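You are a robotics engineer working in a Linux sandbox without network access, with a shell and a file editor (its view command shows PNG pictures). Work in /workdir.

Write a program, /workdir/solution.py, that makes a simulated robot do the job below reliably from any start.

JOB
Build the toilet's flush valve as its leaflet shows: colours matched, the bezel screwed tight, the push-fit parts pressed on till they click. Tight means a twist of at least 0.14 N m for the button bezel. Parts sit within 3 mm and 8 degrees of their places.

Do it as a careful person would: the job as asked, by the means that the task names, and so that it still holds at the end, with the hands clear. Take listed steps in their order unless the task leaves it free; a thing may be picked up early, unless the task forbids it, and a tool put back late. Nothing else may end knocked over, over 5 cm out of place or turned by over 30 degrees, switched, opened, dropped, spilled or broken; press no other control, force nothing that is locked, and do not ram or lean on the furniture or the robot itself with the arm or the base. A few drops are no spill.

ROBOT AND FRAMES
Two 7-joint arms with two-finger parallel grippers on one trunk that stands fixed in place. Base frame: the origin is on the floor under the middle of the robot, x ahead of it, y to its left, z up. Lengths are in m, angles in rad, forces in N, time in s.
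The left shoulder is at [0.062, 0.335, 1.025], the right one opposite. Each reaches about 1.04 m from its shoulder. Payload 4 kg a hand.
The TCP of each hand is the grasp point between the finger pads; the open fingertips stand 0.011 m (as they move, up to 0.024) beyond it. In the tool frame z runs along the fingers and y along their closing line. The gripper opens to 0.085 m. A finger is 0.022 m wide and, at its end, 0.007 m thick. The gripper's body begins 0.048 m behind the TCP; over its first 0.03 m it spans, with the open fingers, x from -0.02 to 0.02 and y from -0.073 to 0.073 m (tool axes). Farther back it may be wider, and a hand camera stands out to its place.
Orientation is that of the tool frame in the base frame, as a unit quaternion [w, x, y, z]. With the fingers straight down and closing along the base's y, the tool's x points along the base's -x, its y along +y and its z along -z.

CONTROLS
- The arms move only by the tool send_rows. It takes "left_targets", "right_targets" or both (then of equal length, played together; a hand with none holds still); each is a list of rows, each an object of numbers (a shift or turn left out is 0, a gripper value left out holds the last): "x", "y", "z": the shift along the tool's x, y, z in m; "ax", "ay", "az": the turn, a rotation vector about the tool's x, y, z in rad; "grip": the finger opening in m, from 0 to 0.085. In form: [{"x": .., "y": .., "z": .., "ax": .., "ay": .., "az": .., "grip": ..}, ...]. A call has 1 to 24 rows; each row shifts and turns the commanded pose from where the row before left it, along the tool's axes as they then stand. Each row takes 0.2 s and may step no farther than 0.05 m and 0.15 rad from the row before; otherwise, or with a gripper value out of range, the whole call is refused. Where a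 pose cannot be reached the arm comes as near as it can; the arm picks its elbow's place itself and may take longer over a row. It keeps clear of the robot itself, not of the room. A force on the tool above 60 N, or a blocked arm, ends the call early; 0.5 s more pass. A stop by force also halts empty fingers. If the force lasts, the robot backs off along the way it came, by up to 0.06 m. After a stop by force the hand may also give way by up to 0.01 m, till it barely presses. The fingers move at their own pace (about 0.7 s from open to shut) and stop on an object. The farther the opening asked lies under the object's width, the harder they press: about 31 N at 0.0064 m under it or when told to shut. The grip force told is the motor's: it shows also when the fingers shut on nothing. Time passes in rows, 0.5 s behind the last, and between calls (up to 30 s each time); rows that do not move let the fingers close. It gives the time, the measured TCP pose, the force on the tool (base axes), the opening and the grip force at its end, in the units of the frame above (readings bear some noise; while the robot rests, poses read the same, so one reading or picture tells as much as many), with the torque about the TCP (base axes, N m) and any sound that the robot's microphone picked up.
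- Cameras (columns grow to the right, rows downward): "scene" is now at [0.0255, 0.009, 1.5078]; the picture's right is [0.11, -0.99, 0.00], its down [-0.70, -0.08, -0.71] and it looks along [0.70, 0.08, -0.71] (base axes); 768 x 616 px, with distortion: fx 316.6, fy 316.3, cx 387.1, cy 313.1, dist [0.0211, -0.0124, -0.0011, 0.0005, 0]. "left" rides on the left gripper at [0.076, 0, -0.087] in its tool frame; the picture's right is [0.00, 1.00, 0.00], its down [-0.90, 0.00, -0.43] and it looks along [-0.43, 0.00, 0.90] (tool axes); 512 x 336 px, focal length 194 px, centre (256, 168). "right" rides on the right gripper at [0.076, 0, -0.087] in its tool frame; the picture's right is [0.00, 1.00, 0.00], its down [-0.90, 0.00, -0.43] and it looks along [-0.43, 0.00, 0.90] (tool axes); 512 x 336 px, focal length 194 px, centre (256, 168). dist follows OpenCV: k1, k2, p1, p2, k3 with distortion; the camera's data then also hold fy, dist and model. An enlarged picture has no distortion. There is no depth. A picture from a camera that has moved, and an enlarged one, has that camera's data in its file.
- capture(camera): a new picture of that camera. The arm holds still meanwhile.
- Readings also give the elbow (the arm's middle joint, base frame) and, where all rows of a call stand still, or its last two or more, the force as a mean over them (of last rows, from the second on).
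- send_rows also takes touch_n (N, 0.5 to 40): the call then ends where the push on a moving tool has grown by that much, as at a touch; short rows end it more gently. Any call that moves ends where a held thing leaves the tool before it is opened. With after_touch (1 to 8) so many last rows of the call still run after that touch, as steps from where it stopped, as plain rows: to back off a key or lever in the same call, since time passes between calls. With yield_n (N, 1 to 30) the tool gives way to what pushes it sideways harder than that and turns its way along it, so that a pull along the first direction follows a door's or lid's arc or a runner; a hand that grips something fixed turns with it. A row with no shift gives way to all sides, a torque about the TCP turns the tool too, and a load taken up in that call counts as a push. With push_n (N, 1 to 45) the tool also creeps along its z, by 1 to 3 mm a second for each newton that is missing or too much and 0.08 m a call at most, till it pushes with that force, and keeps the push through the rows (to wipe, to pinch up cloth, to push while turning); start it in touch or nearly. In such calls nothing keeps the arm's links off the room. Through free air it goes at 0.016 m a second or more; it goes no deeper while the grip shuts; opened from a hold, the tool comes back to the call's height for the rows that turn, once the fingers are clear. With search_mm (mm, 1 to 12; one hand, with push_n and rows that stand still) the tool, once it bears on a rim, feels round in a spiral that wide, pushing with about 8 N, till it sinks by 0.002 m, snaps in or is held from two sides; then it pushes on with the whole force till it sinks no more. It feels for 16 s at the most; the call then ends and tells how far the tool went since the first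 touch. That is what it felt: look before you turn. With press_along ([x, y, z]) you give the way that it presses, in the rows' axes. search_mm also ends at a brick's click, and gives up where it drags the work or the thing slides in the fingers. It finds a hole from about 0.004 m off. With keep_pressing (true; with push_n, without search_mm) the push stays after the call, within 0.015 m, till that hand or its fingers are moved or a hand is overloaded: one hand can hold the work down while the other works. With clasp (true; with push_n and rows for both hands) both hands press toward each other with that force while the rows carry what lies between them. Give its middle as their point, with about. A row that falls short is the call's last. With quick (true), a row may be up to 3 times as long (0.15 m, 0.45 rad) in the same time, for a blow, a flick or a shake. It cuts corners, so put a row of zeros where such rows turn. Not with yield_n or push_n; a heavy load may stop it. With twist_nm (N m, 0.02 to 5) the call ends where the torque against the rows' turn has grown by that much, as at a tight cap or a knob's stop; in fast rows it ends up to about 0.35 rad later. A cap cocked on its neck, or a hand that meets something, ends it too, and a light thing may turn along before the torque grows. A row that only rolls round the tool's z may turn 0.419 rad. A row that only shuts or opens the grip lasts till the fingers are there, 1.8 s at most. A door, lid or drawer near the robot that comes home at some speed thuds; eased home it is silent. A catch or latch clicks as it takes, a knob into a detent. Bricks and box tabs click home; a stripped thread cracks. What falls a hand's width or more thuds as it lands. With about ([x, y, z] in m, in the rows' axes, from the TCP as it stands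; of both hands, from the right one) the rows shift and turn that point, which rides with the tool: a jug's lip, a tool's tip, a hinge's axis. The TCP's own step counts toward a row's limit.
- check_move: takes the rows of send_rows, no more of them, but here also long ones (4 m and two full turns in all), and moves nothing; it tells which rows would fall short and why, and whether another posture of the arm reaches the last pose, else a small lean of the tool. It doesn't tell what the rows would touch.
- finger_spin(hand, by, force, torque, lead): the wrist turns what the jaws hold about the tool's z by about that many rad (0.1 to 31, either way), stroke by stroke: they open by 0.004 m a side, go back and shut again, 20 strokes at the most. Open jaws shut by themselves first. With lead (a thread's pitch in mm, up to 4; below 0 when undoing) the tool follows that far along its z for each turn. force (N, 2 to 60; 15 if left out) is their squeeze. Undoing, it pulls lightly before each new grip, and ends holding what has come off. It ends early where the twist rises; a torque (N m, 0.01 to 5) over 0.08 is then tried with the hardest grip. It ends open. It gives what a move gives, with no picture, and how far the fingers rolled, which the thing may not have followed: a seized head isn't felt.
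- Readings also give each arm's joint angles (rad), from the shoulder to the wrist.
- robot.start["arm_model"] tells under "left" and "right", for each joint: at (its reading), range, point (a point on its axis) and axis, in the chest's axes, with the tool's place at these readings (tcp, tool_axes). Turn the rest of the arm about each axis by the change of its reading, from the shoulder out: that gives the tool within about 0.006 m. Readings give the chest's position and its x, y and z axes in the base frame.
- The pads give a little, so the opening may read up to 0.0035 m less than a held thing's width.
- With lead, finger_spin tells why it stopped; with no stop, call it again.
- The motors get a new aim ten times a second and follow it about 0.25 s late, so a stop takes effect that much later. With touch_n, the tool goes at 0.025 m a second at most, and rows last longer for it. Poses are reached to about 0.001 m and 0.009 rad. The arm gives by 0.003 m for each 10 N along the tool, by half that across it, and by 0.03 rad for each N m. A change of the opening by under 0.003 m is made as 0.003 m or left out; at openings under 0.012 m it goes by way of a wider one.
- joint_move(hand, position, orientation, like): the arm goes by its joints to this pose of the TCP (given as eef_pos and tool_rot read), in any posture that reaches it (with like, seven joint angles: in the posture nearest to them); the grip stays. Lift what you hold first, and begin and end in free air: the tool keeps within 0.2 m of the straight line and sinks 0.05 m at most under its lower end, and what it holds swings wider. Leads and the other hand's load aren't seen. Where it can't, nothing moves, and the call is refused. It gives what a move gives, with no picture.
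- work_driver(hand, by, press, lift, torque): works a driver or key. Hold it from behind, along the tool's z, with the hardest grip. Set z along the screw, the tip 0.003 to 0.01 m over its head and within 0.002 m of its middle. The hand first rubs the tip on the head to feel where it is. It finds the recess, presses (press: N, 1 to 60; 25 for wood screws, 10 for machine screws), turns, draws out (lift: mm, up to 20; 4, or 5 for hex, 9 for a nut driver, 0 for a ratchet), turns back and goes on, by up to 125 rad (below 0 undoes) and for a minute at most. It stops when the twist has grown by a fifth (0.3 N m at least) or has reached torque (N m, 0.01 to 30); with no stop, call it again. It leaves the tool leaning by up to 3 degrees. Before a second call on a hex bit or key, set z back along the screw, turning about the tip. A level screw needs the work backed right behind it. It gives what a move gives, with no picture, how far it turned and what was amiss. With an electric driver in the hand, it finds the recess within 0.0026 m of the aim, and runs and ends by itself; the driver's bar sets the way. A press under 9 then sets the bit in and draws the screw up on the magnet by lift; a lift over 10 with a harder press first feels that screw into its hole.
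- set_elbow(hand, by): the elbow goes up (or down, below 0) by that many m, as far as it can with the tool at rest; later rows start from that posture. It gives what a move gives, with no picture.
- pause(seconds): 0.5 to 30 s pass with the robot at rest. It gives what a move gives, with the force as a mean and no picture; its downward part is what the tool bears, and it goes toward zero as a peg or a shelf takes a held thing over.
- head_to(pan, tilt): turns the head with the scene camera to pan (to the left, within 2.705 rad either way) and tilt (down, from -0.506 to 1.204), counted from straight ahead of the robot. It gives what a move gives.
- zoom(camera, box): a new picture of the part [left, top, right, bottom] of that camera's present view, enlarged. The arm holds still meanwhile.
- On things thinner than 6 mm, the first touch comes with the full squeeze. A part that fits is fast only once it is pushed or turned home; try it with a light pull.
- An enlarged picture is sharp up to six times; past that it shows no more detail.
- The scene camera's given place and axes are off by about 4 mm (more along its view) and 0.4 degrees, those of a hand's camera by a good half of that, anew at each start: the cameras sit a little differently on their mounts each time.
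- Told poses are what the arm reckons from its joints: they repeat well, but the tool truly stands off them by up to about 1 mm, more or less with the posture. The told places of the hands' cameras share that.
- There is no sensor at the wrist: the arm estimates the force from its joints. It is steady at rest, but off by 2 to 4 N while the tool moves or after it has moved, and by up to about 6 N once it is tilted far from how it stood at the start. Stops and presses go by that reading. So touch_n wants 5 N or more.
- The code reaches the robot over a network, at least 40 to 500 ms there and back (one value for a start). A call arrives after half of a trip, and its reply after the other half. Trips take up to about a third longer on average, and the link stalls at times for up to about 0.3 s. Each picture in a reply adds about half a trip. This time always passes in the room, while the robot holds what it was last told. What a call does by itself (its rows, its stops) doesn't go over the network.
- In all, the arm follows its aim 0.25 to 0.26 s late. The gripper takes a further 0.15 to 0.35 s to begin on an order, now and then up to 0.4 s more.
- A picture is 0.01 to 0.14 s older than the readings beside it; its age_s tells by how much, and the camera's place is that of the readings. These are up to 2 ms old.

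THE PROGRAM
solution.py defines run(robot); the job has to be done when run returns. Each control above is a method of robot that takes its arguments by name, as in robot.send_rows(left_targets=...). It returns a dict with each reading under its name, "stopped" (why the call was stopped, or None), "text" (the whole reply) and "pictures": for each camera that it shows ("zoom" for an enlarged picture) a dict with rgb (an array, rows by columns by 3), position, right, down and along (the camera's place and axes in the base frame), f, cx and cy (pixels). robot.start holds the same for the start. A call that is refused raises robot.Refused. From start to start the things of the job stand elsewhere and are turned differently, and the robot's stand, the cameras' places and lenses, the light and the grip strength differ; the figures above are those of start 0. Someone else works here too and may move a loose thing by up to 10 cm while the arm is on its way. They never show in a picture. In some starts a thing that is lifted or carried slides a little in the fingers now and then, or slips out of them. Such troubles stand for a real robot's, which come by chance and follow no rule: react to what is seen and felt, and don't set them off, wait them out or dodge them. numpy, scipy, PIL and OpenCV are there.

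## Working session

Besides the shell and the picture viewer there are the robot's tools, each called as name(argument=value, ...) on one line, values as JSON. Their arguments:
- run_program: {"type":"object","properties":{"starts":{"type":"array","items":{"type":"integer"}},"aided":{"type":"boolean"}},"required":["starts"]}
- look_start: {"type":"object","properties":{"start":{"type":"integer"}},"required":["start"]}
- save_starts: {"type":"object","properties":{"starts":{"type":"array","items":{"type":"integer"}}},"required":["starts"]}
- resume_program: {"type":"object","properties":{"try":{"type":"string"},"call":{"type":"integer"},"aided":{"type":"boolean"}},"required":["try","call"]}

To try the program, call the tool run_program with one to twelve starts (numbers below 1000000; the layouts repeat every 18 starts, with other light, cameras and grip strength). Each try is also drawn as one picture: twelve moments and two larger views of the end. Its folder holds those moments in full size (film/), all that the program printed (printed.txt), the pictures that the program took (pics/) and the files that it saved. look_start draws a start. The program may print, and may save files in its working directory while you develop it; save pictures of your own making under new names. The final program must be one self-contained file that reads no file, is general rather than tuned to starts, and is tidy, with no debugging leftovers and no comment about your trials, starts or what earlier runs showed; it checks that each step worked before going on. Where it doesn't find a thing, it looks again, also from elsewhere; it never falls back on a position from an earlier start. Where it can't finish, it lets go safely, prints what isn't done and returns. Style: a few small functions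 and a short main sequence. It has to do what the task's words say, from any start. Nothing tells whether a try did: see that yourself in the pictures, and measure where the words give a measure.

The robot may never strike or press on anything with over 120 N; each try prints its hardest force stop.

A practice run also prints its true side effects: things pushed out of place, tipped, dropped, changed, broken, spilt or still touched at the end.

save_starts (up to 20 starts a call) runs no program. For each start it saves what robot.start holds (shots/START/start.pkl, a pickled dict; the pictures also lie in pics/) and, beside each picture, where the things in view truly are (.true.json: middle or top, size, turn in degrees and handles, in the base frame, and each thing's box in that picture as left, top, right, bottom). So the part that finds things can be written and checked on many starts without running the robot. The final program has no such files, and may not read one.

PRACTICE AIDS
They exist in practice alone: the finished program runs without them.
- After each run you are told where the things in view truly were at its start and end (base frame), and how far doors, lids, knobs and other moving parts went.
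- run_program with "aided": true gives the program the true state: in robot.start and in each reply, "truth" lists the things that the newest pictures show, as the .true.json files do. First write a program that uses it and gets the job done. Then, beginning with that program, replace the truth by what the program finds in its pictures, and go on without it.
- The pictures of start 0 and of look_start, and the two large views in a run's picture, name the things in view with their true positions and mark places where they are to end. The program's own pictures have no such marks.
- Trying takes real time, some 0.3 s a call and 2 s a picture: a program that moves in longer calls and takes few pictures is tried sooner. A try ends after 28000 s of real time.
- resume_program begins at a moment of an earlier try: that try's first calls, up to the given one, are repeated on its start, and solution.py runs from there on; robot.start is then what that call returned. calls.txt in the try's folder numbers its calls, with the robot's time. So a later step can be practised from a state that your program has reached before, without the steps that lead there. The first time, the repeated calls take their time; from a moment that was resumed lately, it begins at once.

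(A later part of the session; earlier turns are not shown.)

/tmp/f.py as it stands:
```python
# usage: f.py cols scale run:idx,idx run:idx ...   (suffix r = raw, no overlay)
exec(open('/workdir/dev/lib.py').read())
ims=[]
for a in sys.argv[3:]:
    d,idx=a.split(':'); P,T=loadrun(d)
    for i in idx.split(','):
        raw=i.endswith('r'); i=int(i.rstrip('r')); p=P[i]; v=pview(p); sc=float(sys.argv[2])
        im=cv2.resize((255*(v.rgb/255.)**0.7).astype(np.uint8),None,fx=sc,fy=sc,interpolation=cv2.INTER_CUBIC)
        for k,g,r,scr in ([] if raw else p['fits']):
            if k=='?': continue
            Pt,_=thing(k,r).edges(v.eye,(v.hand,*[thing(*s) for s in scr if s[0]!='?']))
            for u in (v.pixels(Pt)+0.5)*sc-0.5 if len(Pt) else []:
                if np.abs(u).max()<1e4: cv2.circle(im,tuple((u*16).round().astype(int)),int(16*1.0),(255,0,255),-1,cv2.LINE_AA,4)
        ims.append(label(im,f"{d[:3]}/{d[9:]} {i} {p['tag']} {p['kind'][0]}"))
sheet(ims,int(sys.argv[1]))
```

```bash
cd /workdir && sed -n '/== washer/,/Traceback/p' runs/026_start8/log.txt | cut -c1-200
```

```text
== washer call 100 cpu 66
  plan 0.5 left aim[-0.52 -0.15  0.  ] flaw 0.0 w0.042 
    pic28 look_over washer like 0.72 moved [-0.4  0.3 -0. ] err[-0.1  0.1 -0.3] tilt 0.0/0
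  plan 0.5 left aim[-0.52 -0.15 -0.  ] flaw 0.0 w0.042 
    pic29 look_over washer like 0.69 moved [-0.3  0.1 -0. ] err[-0.4  0.2 -0.3] tilt 0.0/0
    [110] t196 lower<take {'touch_n': 6.0} z31.1 w48.4 f[ 0.3  0.1 -0.4] tq0.11 
    [111] t197 grip<close_on  z31.3 w42.0 f[ 0.3  0.  -0.4] tq0.09 
    pic30 see_load washer like 0.47 moved [-0.6  0.7  1. ] err[ 0.1  0.6 -0.4] tilt 1.4/1
    pic30 see_jig jig like 0.62 moved [-0.4 -0.1 -0. ] err[ 0.7  0.5 -0.2] tilt 0.0/0 yaw -86.9/-87.0
    pic31 see_load washer like 0.60 moved [ 0.1  0.1 -0.4] err[ 0.9  0.3 -0.5] tilt 1.3/1
    pic31 line_up jig like 0.64 moved [0.2 0.  0. ] err[ 0.8  0.5 -0.2] tilt 0.0/0 yaw -86.9/-87.0
  slide_on seated z47.7 aim[-2.04 -0.15  0.  ] mouth 50
    [123] t216 lower<slide_on {'touch_n': 6.0} z64.7 w42.0 f[0.1 1.7 0.6] tq0.05 
  in: off [ 0.1 -0.3 16.9]
    pic32 see_jig jig like 0.60 moved [0.  0.3 0. ] err[ 0.9  0.8 -0.2] tilt 0.0/0 yaw -87.0/-87.0
    pic33 inspect washer like 0.71 moved [ 0.2 -0.3 -0.1] err[ 1.   0.4 -0.3] tilt 0.0/0
    pic33 inspect washer like 0.54 moved [ -0.   -0.2 -23.5] err[0.9 0.6 1.3] tilt 7.2/0
  rise -0.1
== piston call 130 cpu 72
  plan 0.1 left aim[-0.87  0.3   0.  ] flaw 0.0 w0.0234 
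    pic34 look_over piston like 0.77 moved [-0.1  0.1 -0. ] err[ 0.6  0.2 -0.7] tilt 0.0/0
  plan 0.1 left aim[-0.87  0.3   0.  ] flaw 0.0 w0.0234 
    pic35 look_over piston like 0.70 moved [-0.1  0.2  0. ] err[ 0.5  0.4 -0.7] tilt 0.0/0
    [140] t242 lower<take {'touch_n': 6.0} z71.7 w28.8 f[1.4 0.5 0.7] tq0.05 
    [141] t243 grip<close_on  z72.0 w22.4 f[2.1 0.7 0.9] tq0.02 
    pic36 see_load piston like 0.65 moved [ 0.   0.1 -0.5] err[-0.2  0.2 -1.6] tilt 0.3/0
    pic36 see_jig jig like 0.67 moved [ 0.  -0.7 -0. ] err[ 0.9  0.  -0.2] tilt 0.0/0 yaw -87.0/-87.0
    pic37 see_load piston like 0.40 moved [-0.1  0.4  1.4] err[ 1.4 -0.8  3.9] tilt 1.5/2
    pic37 line_up jig like 0.67 moved [-0.2  0.3 -0. ] err[ 0.7  0.3 -0.2] tilt 0.0/0 yaw -87.0/-87.0
  slide_on seated z102.1 aim[-0.82  0.26 -0.  ] mouth 45
    [153] t262 lower<slide_on {'touch_n': 6.0} z107.2 w22.0 f[ 2.5 -2.   0.7] tq0.03 
  in: off [ 0.8 -0.2  5. ]
    pic38 see_jig jig like 0.71 moved [ 0.1 -0.2  0. ] err[ 0.8  0.2 -0.2] tilt 0.0/0 yaw -86.9/-87.0
    pic39 inspect piston like 0.64 moved [-0.1 -0.   0.2] err[ 0.7  0.1 -0.5] tilt 0.0/0
    pic39 inspect piston like 0.64 moved [  0.1   0.1 -21.3] err[0.8 0.4 0.5] tilt 0.4/0
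  rise 0.2
== cage call 160 cpu 79
  plan 0.0 left aim[ 0.87  0.15 -0.  ] flaw 0.0 w0.057 
    pic40 look_over cage like 0.69 moved [-0.1 -0.   0. ] err[ 0.3 -0.  -0.7] tilt 0.0/0
  plan 0.0 left aim[ 0.87  0.15 -0.  ] flaw 0.0 w0.057 
    pic41 look_over cage like 0.56 moved [-0.2 -0.2  0. ] err[ 0.1 -0.2 -0.7] tilt 0.0/0
    [170] t292 lower<take {'touch_n': 6.0} z77.6 w63.6 f[-0.2  0.9  2. ] tq0.00 
    [171] t294 grip<close_on  z78.0 w56.8 f[0.  1.4 1.2] tq0.03 
    pic42 see_load cage like 0.48 moved [-0.2  0.2  0.8] err[0.4 0.7 0.4] tilt 0.3/0
    pic42 see_jig jig like 0.53 moved [ 0.  0. -0.] err[ 0.8  0.2 -0.2] tilt 0.0/0 yaw -87.2/-87.0
    pic43 see_load cage like 0.43 moved [ 0.4 -0.  -0.4] err[ 0.1  0.6 -0.3] tilt 0.2/0
    pic43 line_up jig like 0.56 moved [0.1 0.1 0. ] err[ 0.8  0.2 -0.2] tilt 0.0/0 yaw -87.2/-87.0
  slide_on seated z103.5 aim[0.75 0.15 0.01] mouth 6.5
    [183] t312 lower<slide_on {'touch_n': 6.0} z105.5 w56.8 f[0.  2.1 1.7] tq-0.03 TOUCH row 5
  in: off [ 0.6 -0.   1.9]
    [184] t314 press<put {'touch_n': 14} z105.5 w56.8 f[-1.   1.8  2.1] tq0.01 TOUCH row 7
    pic44 see_jig jig like 0.70 moved [0.2 0.1 0. ] err[ 1.1  0.3 -0.2] tilt 0.0/0 yaw -86.9/-87.0
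    pic45 inspect cage like 0.50 moved [ 0.3 -0.7  1.5] err[ 0.3 -0.4 -0.2] tilt 0.0/0
    pic45 inspect cage like 0.52 moved [-0.   0.1 -0.7] err[0.1 0.4 0.9] tilt 0.8/0
  rise 1.5
    [195] t332 lower<press_on_top {'touch_n': 6.0} z155.3 w46.3 f[1.4 2.3 2.9] tq-0.11 TOUCH row 8
    [196] t336 press<press_on_top {'touch_n': 28.0} z150.8 w54.7 f[1.4 0.9 2.6] tq-0.03 heard: snap | TOUCH row 17
    pic46 see_jig jig like 0.64 moved [-0.3 -0.2 -0. ] err[ 0.8  0.1 -0.2] tilt 0.0/0 yaw -86.9/-87.0
    pic47 inspect cage like 0.50 moved [0.2 0.3 0.5] err[ 0.9  0.4 -0.1] tilt 0.0/0
    pic47 inspect cage like 0.38 moved [-0.2  0.  -1.4] err[0.6 0.1 1.1] tilt 0.1/0
  rise 0.5
== head call 202 cpu 89
  plan 2.4 left aim[0.79 0.3  0.  ] flaw 1.8 w0.057 
    pic48 look_over head like 0.68 moved [-0.1 -0.4  0. ] err[ 0.5 -0.1 -0.7] tilt 0.0/0 yaw -85.1/-85.0
  plan 2.4 left aim[0.78 0.3  0.  ] flaw 1.8 w0.057 
    pic49 look_over head like 0.64 moved [-0.  0.  0.] err[ 0.5 -0.  -0.7] tilt 0.0/0 yaw -85.0/-85.0
    [212] t363 lower<take {'touch_n': 6.0} z37.6 w62.9 f[ 0.7 -0.5  1. ] tq0.05 
    [213] t364 grip<close_on  z37.6 w57.5 f[ 0.9 -0.1  1.2] tq0.10 
    pic50 see_load head like 0.59 moved [ 0.3  0.3 -0.7] err[ 0.6  0.5 -1.2] tilt 2.1/0 yaw -87.1/-87.0
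    pic50 see_jig jig like 0.52 moved [-0. -0. -0.] err[ 0.7  0.1 -0.2] tilt 0.0/0 yaw -87.1/-87.0
    pic51 see_load head like 0.56 moved [-0.   0.   0.4] err[ 0.6 -0.3 -0.4] tilt 0.0/2 yaw -87.4/-87.0
    pic51 line_up cage like 0.67 moved [ 0.1 -0.  -0. ] err[ 1.   0.3 -0.1] tilt 0.0/0
  slide_on seated z156.5 aim[ 0.77  0.27 -0.01] mouth 8
    [225] t382 lower<slide_on {'touch_n': 6.0} z157.8 w57.5 f[-0.4  0.1  5.4] tq-0.09 
  in: off [0.1 0.  1.3]
    [226] t384 press<put {'touch_n': 14} z157.5 w57.5 f[-2.1  1.   2.3] tq-0.19 TOUCH row 7
    pic52 see_jig jig like 0.68 moved [0.3 0.2 0. ] err[ 1.   0.3 -0.2] tilt 0.0/0 yaw -86.9/-87.0
    pic53 inspect head like 0.58 moved [ 0.2 -0.4  1. ] err[ 0.5  0.1 -0.1] tilt 0.0/0 yaw -86.8/-87.0
    pic53 inspect head like 0.67 moved [-0.3 -0.  -2.4] err[-0.1  0.5  0.5] tilt 1.3/0 yaw -86.2/-87.0
  rise 1.0
    [237] t400 lower<press_on_top {'touch_n': 6.0} z183.7 w0.0 f[-0.9  1.   2.1] tq0.14 TOUCH row 7
    [238] t403 press<press_on_top {'touch_n': 25.2} z182.6 w0.0 f[1.4 0.9 4. ] tq0.04 heard: snap | TOUCH row 13
    pic54 see_jig jig like 0.58 moved [-0.2 -0.2 -0. ] err[ 0.8  0.1 -0.2] tilt 0.0/0 yaw -86.9/-87.0
    pic55 inspect head like 0.74 moved [-0.3 -0.  -0.1] err[ 0.8  0.2 -0.2] tilt 0.0/0 yaw -86.8/-87.0
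    pic55 inspect head like 0.75 moved [-0.1 -0.3 -3.5] err[ 1.1 -0.1  0.3] tilt 0.8/0 yaw -86.7/-87.0
  rise -0.1
== bezel call 244 cpu 97
  plan 2.0 left aim[-1.75  0.15  0.  ] flaw 0.7 w0.057 
    pic56 look_over bezel like 0.73 moved [0.5 1.2 0. ] err[ 0.8  1.  -0.7] tilt 0.0/0
  plan 2.0 left aim[-1.75  0.15  0.  ] flaw 0.7 w0.057 
    pic57 look_over bezel like 0.65 moved [-0.1  0.1  0. ] err[ 0.7  1.2 -0.7] tilt 0.0/0
    [254] t428 lower<take {'touch_n': 6.0} z29.7 w63.1 f[ 0.5 -0.1  0.8] tq0.14 
    [255] t431 grip<close_on  z30.1 w58.0 f[0.1 1.  1.2] tq0.02 
    pic58 see_load bezel like 0.44 moved [ 0.1 -0.3 -0.7] err[ 0.   1.2 -1.1] tilt 0.6/0
    pic58 see_jig jig like 0.55 moved [-0.1  0.1 -0. ] err[ 0.7  0.2 -0.2] tilt 0.0/0 yaw -87.0/-87.0
    pic59 see_load bezel like 0.48 moved [ 0.1 -0.1 -1. ] err[-0.6  1.  -2.5] tilt 1.5/0
    pic59 line_up head like 0.80 moved [ 0.1 -0.2 -0. ] err[ 0.8  0.2 -0.2] tilt 0.0/0 yaw -86.7/-87.0
  slide_on seated z170.2 aim[-0.82  0.17  0.01] mouth 14
    [267] t450 lower<slide_on {'touch_n': 6.0} z173.9 w57.3 f[ 1.3 -0.7  2. ] tq0.02 heard: pop | TOUCH row 7
  in: off [0.  0.1 3.7]
    [268] t451 grip<let_go  z173.9 w63.6 f[ 0.9 -0.8  2. ] tq0.00 heard: snap
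    pic60 see_jig jig like 0.64 moved [ 0.6 -0.  -0. ] err[ 0.3  0.2 -0.2] tilt 0.0/0 yaw -86.9/-87.0
    pic61 inspect bezel like 0.54 moved [0.8 1.  3.3] err[ 1.3  1.1 -2.9] tilt 0.0/0
    pic61 inspect bezel like 0.75 moved [ 0.3 -0.2 -0.7] err[ 0.7 -0.   0.1] tilt 0.2/0
  rise 6.3
    [277] t465 lower<screw {'touch_n': 6.0} z167.9 w63.6 f[-0.9  0.   2. ] tq-0.02 
    [278] t466 grip<close_on  z168.2 w57.5 f[0.  0.2 2.4] tq0.00 
    [279] t470 screw<do {'twist_nm': 0.3} z167.8 w57.5 f[-1.9  0.4  4.6] tq-0.03 
    [282] t477 grip<close_on  z165.7 w57.5 f[-0.4 -0.1  1.3] tq-0.08 
    [283] t481 screw<do {'twist_nm': 0.3} z165.4 w57.5 f[-2.1 -1.5  0.1] tq0.01 
    [286] t488 grip<close_on  z167.9 w58.0 f[-1.6 -1.4  1.8] tq0.10 
    [287] t492 screw<do {'twist_nm': 0.3} z167.6 w58.0 f[-2.2  1.4  5.2] tq0.11 
    [290] t498 grip<close_on  z166.2 w56.8 f[ 0.2 -0.3  1.5] tq-0.01 
    [291] t502 screw<do {'twist_nm': 0.3} z165.5 w56.8 f[-1.1 -2.4  0.6] tq0.10 
    [294] t510 grip<close_on  z168.2 w58.0 f[ 0.7 -0.3  2. ] tq0.01 
    [295] t514 screw<do {'twist_nm': 0.3} z167.7 w58.0 f[-0.5 -0.1  3.5] tq-0.01 
    [298] t521 grip<close_on  z168.0 w57.3 f[0.8 0.6 1.7] tq-0.02 
    [299] t526 screw<do {'twist_nm': 0.3} z167.5 w57.3 f[-0.5 -2.   3.4] tq0.03 
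    [302] t532 grip<close_on  z168.2 w57.5 f[1.7 0.2 1.8] tq0.05 
    [303] t536 screw<do {'twist_nm': 0.3} z167.7 w57.5 f[-3.2  1.7  3.2] tq0.03 
    [306] t542 grip<close_on  z165.9 w57.5 f[ 1.5 -2.4  1.8] tq-0.03 
    [307] t547 screw<do {'twist_nm': 0.3} z165.3 w57.5 f[-1.1 -3.7  1.7] tq0.03 
    [310] t554 grip<close_on  z167.4 w57.5 f[-0.1 -0.1  1.3] tq-0.09 
    [311] t559 screw<do {'twist_nm': 0.3} z166.9 w57.5 f[-3.9 -0.1  2. ] tq-0.08 
    [314] t567 grip<close_on  z167.7 w57.5 f[-0.3  0.1  1.6] tq-0.03 
    [315] t571 screw<do {'twist_nm': 0.3} z167.5 w57.5 f[-2.2 -3.4  3.3] tq0.06 
    [318] t578 grip<close_on  z167.9 w58.0 f[ 1.6 -5.6  1. ] tq-0.16 
    [319] t581 screw<do {'twist_nm': 0.3} z167.9 w58.0 f[ 1.2 -1.6  0.9] tq-0.05 stopped in row 7 (left hand): the torque grew by the amount asked; the commanded pose is now the measured one
    pic62 see_jig jig like 0.74 moved [-2.   0.7  0. ] err[ 0.2  0.9 -0.2] tilt 0.0/0 yaw -88.0/-88.0
    pic63 inspect bezel like 0.69 moved [ 0.1 -0.7  1.5] err[ 0.4  0.1 -0.7] tilt 0.0/0
    pic63 inspect bezel like 0.60 moved [ 0.5 -0.1 -4.3] err[0.7 0.7 0.5] tilt 0.4/0
  rise 1.5
== blue rod call 326 cpu 106
  plan 0.6 right aim[-0.7  0.6 -0. ] flaw 0.0 w0.012 
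    pic64 look_over blue rod like 0.75 moved [ 0.4 -0.2 -0. ] err[ 1.5  0.2 -0.7] tilt 0.0/0
  plan 0.6 right aim[-0.7  0.6 -0. ] flaw 0.0 w0.012 
    pic65 look_over blue rod like 0.84 moved [-0.3 -0.1 -0. ] err[ 1.3  0.1 -0.7] tilt 0.0/0
    [337] t612 lower<take {'touch_n': 6.0} z52.8 w18.1 f[ 0.5 -1.8  0.3] tq0.05 
    [338] t614 grip<close_on  z52.7 w12.0 f[ 0.2 -1.7  0.2] tq0.07 
    [340] t620 cross<travel  z231.2 w3.2 f[-0.4 -0.7 -0.9] tq-0.14 stopped in row 19 (right hand): the held thing left the tool; the commanded pose is now the measured one
Traceback (most recent call last):
```

```bash
cd /workdir && sed -n '/== cage/,/Traceback/p' runs/026_start14/log.txt | grep -v close_on | cut -c1-170; sed -n '/== cage/,/Traceback/p' runs/026_start1/log.txt | cut -c1-170
```

```text
== cage call 162 cpu 82
  plan 0.3 left aim[0.35 0.45 0.  ] flaw 0.0 w0.057 
    pic40 look_over cage like 0.77 moved [-0.3 -0.2  0. ] err[ 0.  -1.6 -0.4] tilt 0.0/0
  plan 0.3 left aim[0.35 0.45 0.  ] flaw 0.0 w0.057 
    pic41 look_over cage like 0.75 moved [0.1 0.3 0. ] err[ 0.1 -1.3 -0.4] tilt 0.0/0
    [172] t309 lower<take {'touch_n': 6.0} z81.7 w63.2 f[-0.6  0.4  0.7] tq0.02 
    pic42 see_load cage like 0.53 moved [0.2 0.2 0.5] err[-0.  -1.5  0.2] tilt 0.3/0
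    pic42 see_jig jig like 0.55 moved [-0.8  0.3 -0. ] err[-0.9 -1.3  0.1] tilt 0.0/0 yaw 126.7/127.0
    pic43 see_load cage like 0.47 moved [-0.2  0.2  0.1] err[-0.5 -0.8  1. ] tilt 0.3/0
    pic43 line_up jig like 0.58 moved [0.2 0.2 0. ] err[-0.7 -1.2  0.1] tilt 0.0/0 yaw 126.7/127.0
  slide_on seated z107.2 aim[-0.41  0.46 -0.  ] mouth 6.5
    [185] t328 lower<slide_on {'touch_n': 6.0} z109.2 w57.3 f[-1.1 -0.5  5.7] tq0.36 
  in: off [ 0.1 -0.2  1.9]
    [186] t331 press<put {'touch_n': 14} z109.2 w57.3 f[-0.2 -1.1  0.5] tq0.33 TOUCH row 9
    pic44 see_jig jig like 0.65 moved [-0.2  0.1 -0. ] err[-0.9 -1.1  0.1] tilt 0.0/0 yaw 126.7/127.0
    pic45 inspect cage like 0.46 moved [0.4 0.  0.8] err[ 0.5 -0.1 -0.5] tilt 0.0/0
    pic45 inspect cage like 0.46 moved [-0.  -0.3 -1. ] err[ 0.1 -0.4  0.8] tilt 0.1/0
  rise 0.8
    [198] t354 lower<press_on_top {'touch_n': 6.0} z155.6 w49.9 f[0.9 0.  1.9] tq-0.03 TOUCH row 8
    [199] t359 press<press_on_top {'touch_n': 28.0} z148.4 w44.3 f[-1.8 -1.7  6.7] tq-0.04 heard: snap | TOUCH row 18
    pic46 see_jig jig like 0.68 moved [ 0.9  0.3 -0. ] err[-0.  -0.8  0.1] tilt 0.0/0 yaw 126.5/127.0
    pic47 inspect cage like 0.59 moved [-0.1  0.3  0.5] err[-0.1 -0.5  0.1] tilt 0.0/0
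    pic47 inspect cage like 0.42 moved [-0.1 -0.2 -1.7] err[-0.1 -1.   1.2] tilt 0.2/0
  rise 0.5
== head call 205 cpu 91
  plan 2.8 left aim[ 1.5  0.6 -0. ] flaw 1.2 w0.057 
    pic48 look_over head like 0.77 moved [-0.5 -0.6  0. ] err[ 0.9 -1.7 -0.4] tilt 0.0/0 yaw -95.5/-96.0
  plan 2.8 left aim[ 1.47  0.6  -0.  ] flaw 1.2 w0.057 
    pic49 look_over head like 0.79 moved [-0.1  0.1  0. ] err[ 0.8 -1.6 -0.4] tilt 0.0/0 yaw -95.4/-96.0
    [216] t390 lower<take {'touch_n': 6.0} z37.3 w63.2 f[-0.3 -2.5  1.3] tq0.09 
    pic50 see_load head like 0.63 moved [-0.3 -1.2 -0.1] err[ 0.4  0.1 -0. ] tilt 0.7/1 yaw 126.7/126.0
    pic50 see_jig jig like 0.49 moved [-0.6  0.1 -0. ] err[-0.6 -0.7  0.1] tilt 0.0/0 yaw 127.0/127.0
    pic51 see_load head like 0.69 moved [-0.2 -0.1  0.3] err[ 0.2 -0.2 -0.3] tilt 0.3/1 yaw 126.9/127.0
    pic51 line_up cage like 0.50 moved [ 0.3 -0.4  0. ] err[-0.4 -0.8  0.1] tilt 0.0/0
  slide_on seated z156.1 aim[-0.92  0.58 -0.  ] mouth 8
    [230] t412 lower<slide_on {'touch_n': 6.0} z157.4 w56.7 f[-0.7 -0.3  4.6] tq0.29 
  in: off [-0.  -0.2  1.2]
    [231] t414 press<put {'touch_n': 14} z157.4 w56.7 f[-0.4  0.5  2.8] tq0.17 TOUCH row 9
    pic52 see_jig jig like 0.54 moved [ 0.1  0.2 -0. ] err[-0.5 -0.5  0.1] tilt 0.0/0 yaw 126.9/127.0
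    pic53 inspect head like 0.64 moved [ 0.4 -0.3  1.1] err[0.1 0.2 0.3] tilt 0.0/0 yaw 127.0/127.0
    pic53 inspect head like 0.71 moved [ 0.1  0.3 -2. ] err[-0.3  0.8  1.1] tilt 0.9/0 yaw 126.9/127.0
  rise 1.1
    [243] t438 lower<press_on_top {'touch_n': 6.0} z184.2 w0.0 f[0.5 0.  3.6] tq0.08 TOUCH row 8
    [244] t441 press<press_on_top {'touch_n': 25.2} z183.0 w0.0 f[0.4 0.9 4.2] tq-0.03 heard: snap | TOUCH row 13
    pic54 see_jig jig like 0.64 moved [ 0.5 -0.7 -0. ] err[ 0.  -1.1  0.1] tilt 0.0/0 yaw 126.5/127.0
    pic55 inspect head like 0.69 moved [-0.3  0.2  0.2] err[-0.1 -1.   0.3] tilt 0.0/0 yaw 126.5/126.0
    pic55 inspect head like 0.73 moved [-0.5 -0.2 -3.5] err[-0.3 -1.4  0.6] tilt 1.2/0 yaw 126.0/126.0
  rise 0.2
== bezel call 250 cpu 100
  plan 2.6 left aim[ 0.7  0.6 -0. ] flaw 0.3 w0.057 
    pic56 look_over bezel like 0.75 moved [ 1.1 -0.6  0. ] err[ 1.1 -1.8 -0.4] tilt 0.0/0
  plan 2.6 left aim[ 0.7  0.6 -0. ] flaw 0.3 w0.057 
    pic57 look_over bezel like 0.72 moved [-0.2  0.1  0. ] err[ 0.9 -1.7 -0.4] tilt 0.0/0
    [261] t470 lower<take {'touch_n': 6.0} z29.7 w62.9 f[-0.2 -1.3  1.2] tq0.21 
    pic58 see_load bezel like 0.62 moved [ 0.2 -0.2  0.6] err[-0.7 -1.2  0.3] tilt 0.4/0
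    pic58 see_jig jig like 0.65 moved [-0.7 -1.2  0. ] err[-0.7 -2.4  0.1] tilt 0.0/0 yaw 126.7/127.0
    pic59 see_load bezel like 0.63 moved [ 0.3 -0.1 -0.1] err[ 0.1 -1.4  0.6] tilt 1.5/0
    pic59 line_up head like 0.66 moved [0.2 0.2 0. ] err[-0.5 -2.   0.3] tilt 0.0/0 yaw 126.5/126.0
  slide_on seated z168.4 aim[-0.23  0.63  0.  ] mouth 14
    [274] t490 lower<slide_on {'touch_n': 6.0} z174.9 w56.7 f[-2.3 -1.2  0.3] tq0.50 heard: pop | TOUCH row 6
  in: off [-0.1 -0.5  6.5]
    [275] t492 grip<let_go  z174.9 w62.9 f[-2.2 -1.5 -0.3] tq0.50 heard: snap
    pic60 see_jig jig like 0.46 moved [0.7 0.3 0. ] err[ 0.1 -2.1  0.1] tilt 0.0/0 yaw 126.7/127.0
    pic61 inspect bezel like 0.42 moved [ 1.2 -0.4  3.2] err[ 2.4 -1.2 -2.5] tilt 0.0/0
    pic61 inspect bezel like 0.66 moved [-0.1 -0.5 -1.1] err[ 1.1 -1.3  0.3] tilt 0.7/0
  rise 5.9
    [285] t514 lower<screw {'touch_n': 6.0} z167.9 w63.2 f[-0.1  0.7  4.4] tq-0.07 
    [287] t520 screw<do {'twist_nm': 0.3} z168.1 w57.7 f[-5.2  2.6  5. ] tq-0.19 
    [291] t531 screw<do {'twist_nm': 0.3} z165.9 w57.7 f[-5.2  5.7  0.6] tq-0.24 
    SHORT ['screw', 'do'] right [ 2.4 -3.9 -0.9] 0.0 [-0.016  0.778 -0.496  1.038 -0.002  1.108  0.918] 
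    [295] t542 screw<do {'twist_nm': 0.3} z167.3 w57.3 f[0.9 5.7 5.6] tq-0.07 
    SHORT ['screw', 'do'] right [ 1.  -6.  -2.1] 0.0 [-0.033  0.773 -0.504  1.065 -0.016  1.084  0.92 ] 
    [299] t554 screw<do {'twist_nm': 0.3} z166.1 w57.7 f[-4.   4.1  4.6] tq-0.02 
    SHORT ['screw', 'do'] right [ 4.  -5.8 -1.4] 0.0 [-0.024  0.78  -0.497  1.042 -0.01   1.101  0.92 ] 
    [303] t566 screw<do {'twist_nm': 0.3} z166.6 w57.3 f[-2.9  5.7  2.2] tq-0.02 
    SHORT ['screw', 'do'] right [ 2.1 -5.2 -1.5] 0.0 [-0.017  0.777 -0.489  1.042 -0.014  1.108  0.923] 
    [307] t577 screw<do {'twist_nm': 0.3} z167.0 w58.0 f[-1.4  3.4  5.4] tq-0.13 
    SHORT ['screw', 'do'] right [ 2.  -4.6 -1.7] 0.0 [-0.024  0.773 -0.492  1.058 -0.021  1.089  0.927] 
    [311] t589 screw<do {'twist_nm': 0.3} z167.1 w57.7 f[0.3 3.5 5.6] tq-0.08 
    SHORT ['screw', 'do'] right [ 1.2 -5.6 -3.1] 0.0 [-0.033  0.775 -0.501  1.065 -0.024  1.084  0.934] 
    [315] t600 screw<do {'twist_nm': 0.3} z166.0 w58.0 f[-2.9  5.6  2.2] tq-0.16 
    SHORT ['screw', 'do'] right [ 2.6 -5.3 -1.5] 0.0 [-0.016  0.775 -0.487  1.044 -0.012  1.103  0.918] 
    [319] t611 screw<do {'twist_nm': 0.3} z166.4 w57.3 f[-1.   6.7  1.4] tq-0.15 
    SHORT ['screw', 'do'] right [ 2.3 -6.7  0.6] 0.0 [-0.028  0.77  -0.494  1.059 -0.019  1.089  0.934] 
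    [323] t623 screw<do {'twist_nm': 0.3} z168.3 w56.7 f[1.5 0.7 7.3] tq-0.12 
    SHORT ['screw', 'do'] right [ 1.6 -2.5 -2.7] 0.0 [-0.024  0.778 -0.499  1.054 -0.019  1.091  0.923] 
    [327] t632 screw<do {'twist_nm': 0.3} z166.2 w56.7 f[ 1.5 -1.4  3. ] tq0.05 stopped in row 4 (right hand): the torque grew by the amount asked; the commanded pose is 
    pic62 see_jig jig like 0.62 moved [ 2.3  2.5 -0. ] err[-0.1 -0.3  0.1] tilt 0.0/0 yaw 122.1/122.0
    pic63 inspect bezel like 0.63 moved [ 0.2 -1.3  2.2] err[ 1.2 -1.2 -1.5] tilt 0.0/0
    pic63 inspect bezel like 0.63 moved [-0.6 -0.9 -3.4] err[ 0.4 -0.8 -0.1] tilt 0.1/0
  rise 2.2
== blue rod call 334 cpu 108
  plan 0.6 right aim[-0.87  0.6  -0.  ] flaw 0.0 w0.012 
    pic64 look_over blue rod like 0.69 moved [ 0.1  0.2 -0. ] err[ 0.5 -0.5 -0.4] tilt 0.0/0
  plan 0.6 right aim[-0.87  0.6  -0.  ] flaw 0.0 w0.012 
    pic65 look_over blue rod like 0.78 moved [-0.4  0.3 -0. ] err[ 0.1 -0.2 -0.4] tilt 0.0/0
    [344] t658 lower<take {'touch_n': 6.0} z53.0 w18.0 f[0.2 2.7 1.9] tq-0.06 
    pic66 see_load blue rod like 0.08 moved [-0.1  0.1 -1.4] err[ 0.6 -0.2 -2.4] tilt 0.8/0
Traceback (most recent call last):
== cage call 160 cpu 80
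  plan 0.1 left aim[-0.52  0.15  0.  ] flaw 0.0 w0.057 
    pic40 look_over cage like 0.63 moved [ 0.1 -0.3 -0. ] err[ 0.5 -2.2 -0.2] tilt 0.0/0
  plan 0.1 left aim[-0.35  0.15  0.  ] flaw 0.0 w0.057 
    pic41 look_over cage like 0.46 moved [-0.3 -0.4 -0. ] err[ 0.2 -2.6 -0.2] tilt 0.0/0
    [170] t290 lower<take {'touch_n': 6.0} z79.3 w63.2 f[-0.4 -1.   1.3] tq0.08 
    [171] t291 grip<close_on  z80.0 w57.9 f[-0.2 -0.1  0.7] tq0.03 
    pic42 see_load cage like 0.24 moved [-1.6 -1.4  3.8] err[ 0.6 -2.4  4.3] tilt 0.6/0
Traceback (most recent call last):
```

```bash
cd /workdir && grep -n "pop" runs/0{0,1}*/printed.txt | cut -c1-260 | head -20; ls runs/026_start8 runs/026_start8/film; grep -n "pop\|snap" runs/026_start8/calls.txt | head; sed -n 265,268p runs/026_start8/calls.txt | cut -c1-400
```

```text
runs/010_start8/printed.txt:1:spin           t=201.8 p=[0.6311, 0.1268, 1.0036] a=[-163.9    0.     0.2] F=[1.6, 0.6, 0.4] M=[-0.06, 0.42, -0.07] w=0.0573 g=31.5 heard: pop | fingers rolled: 2.862 | strokes: 2 | stopped: it has come off its thread and is still
runs/010_start8/printed.txt:22:heard: pop
runs/014_start8/printed.txt:53:push14         t=551.0 p=[0.6332, 0.1313, 1.0224] a=[68.  20.5 -0.7] F=[-0.2, -2.1, 12.9] M=[0.14, 0.08, -0.02] w=0.0248 g=25.4 heard: pop
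runs/016_start8/printed.txt:12:r              t=502.8 p=[0.6376, 0.0746, 1.0284] a=[29.  21.2  0.6] F=[0.1, -0.2, 3.2] M=[0.52, 0.02, 0.03] w=0.0472 g=1.0 heard: pop
runs/026_start8:
calls.txt
film
film.png
log.txt
pics
pics.pkl
printed.txt
solution.py
states.pkl

runs/026_start8/film:
00_0s.png
01_28s.png
02_52s.png
03_70s.png
04_119s.png
05_185s.png
06_230s.png
07_284s.png
08_357s.png
09_419s.png
10_519s.png
11_620s.png
265 445.8 s send_rows
266 447.3 s send_rows
267 449.5 s send_rows
268 450.6 s send_rows
```

```bash
cd /workdir && OMP_NUM_THREADS=1 python /tmp/f.py 3 1.2 026_start1:41,42,42r 026_start14:65,66,66r 026_start8:37,59,61
```

```text
(no output)
```

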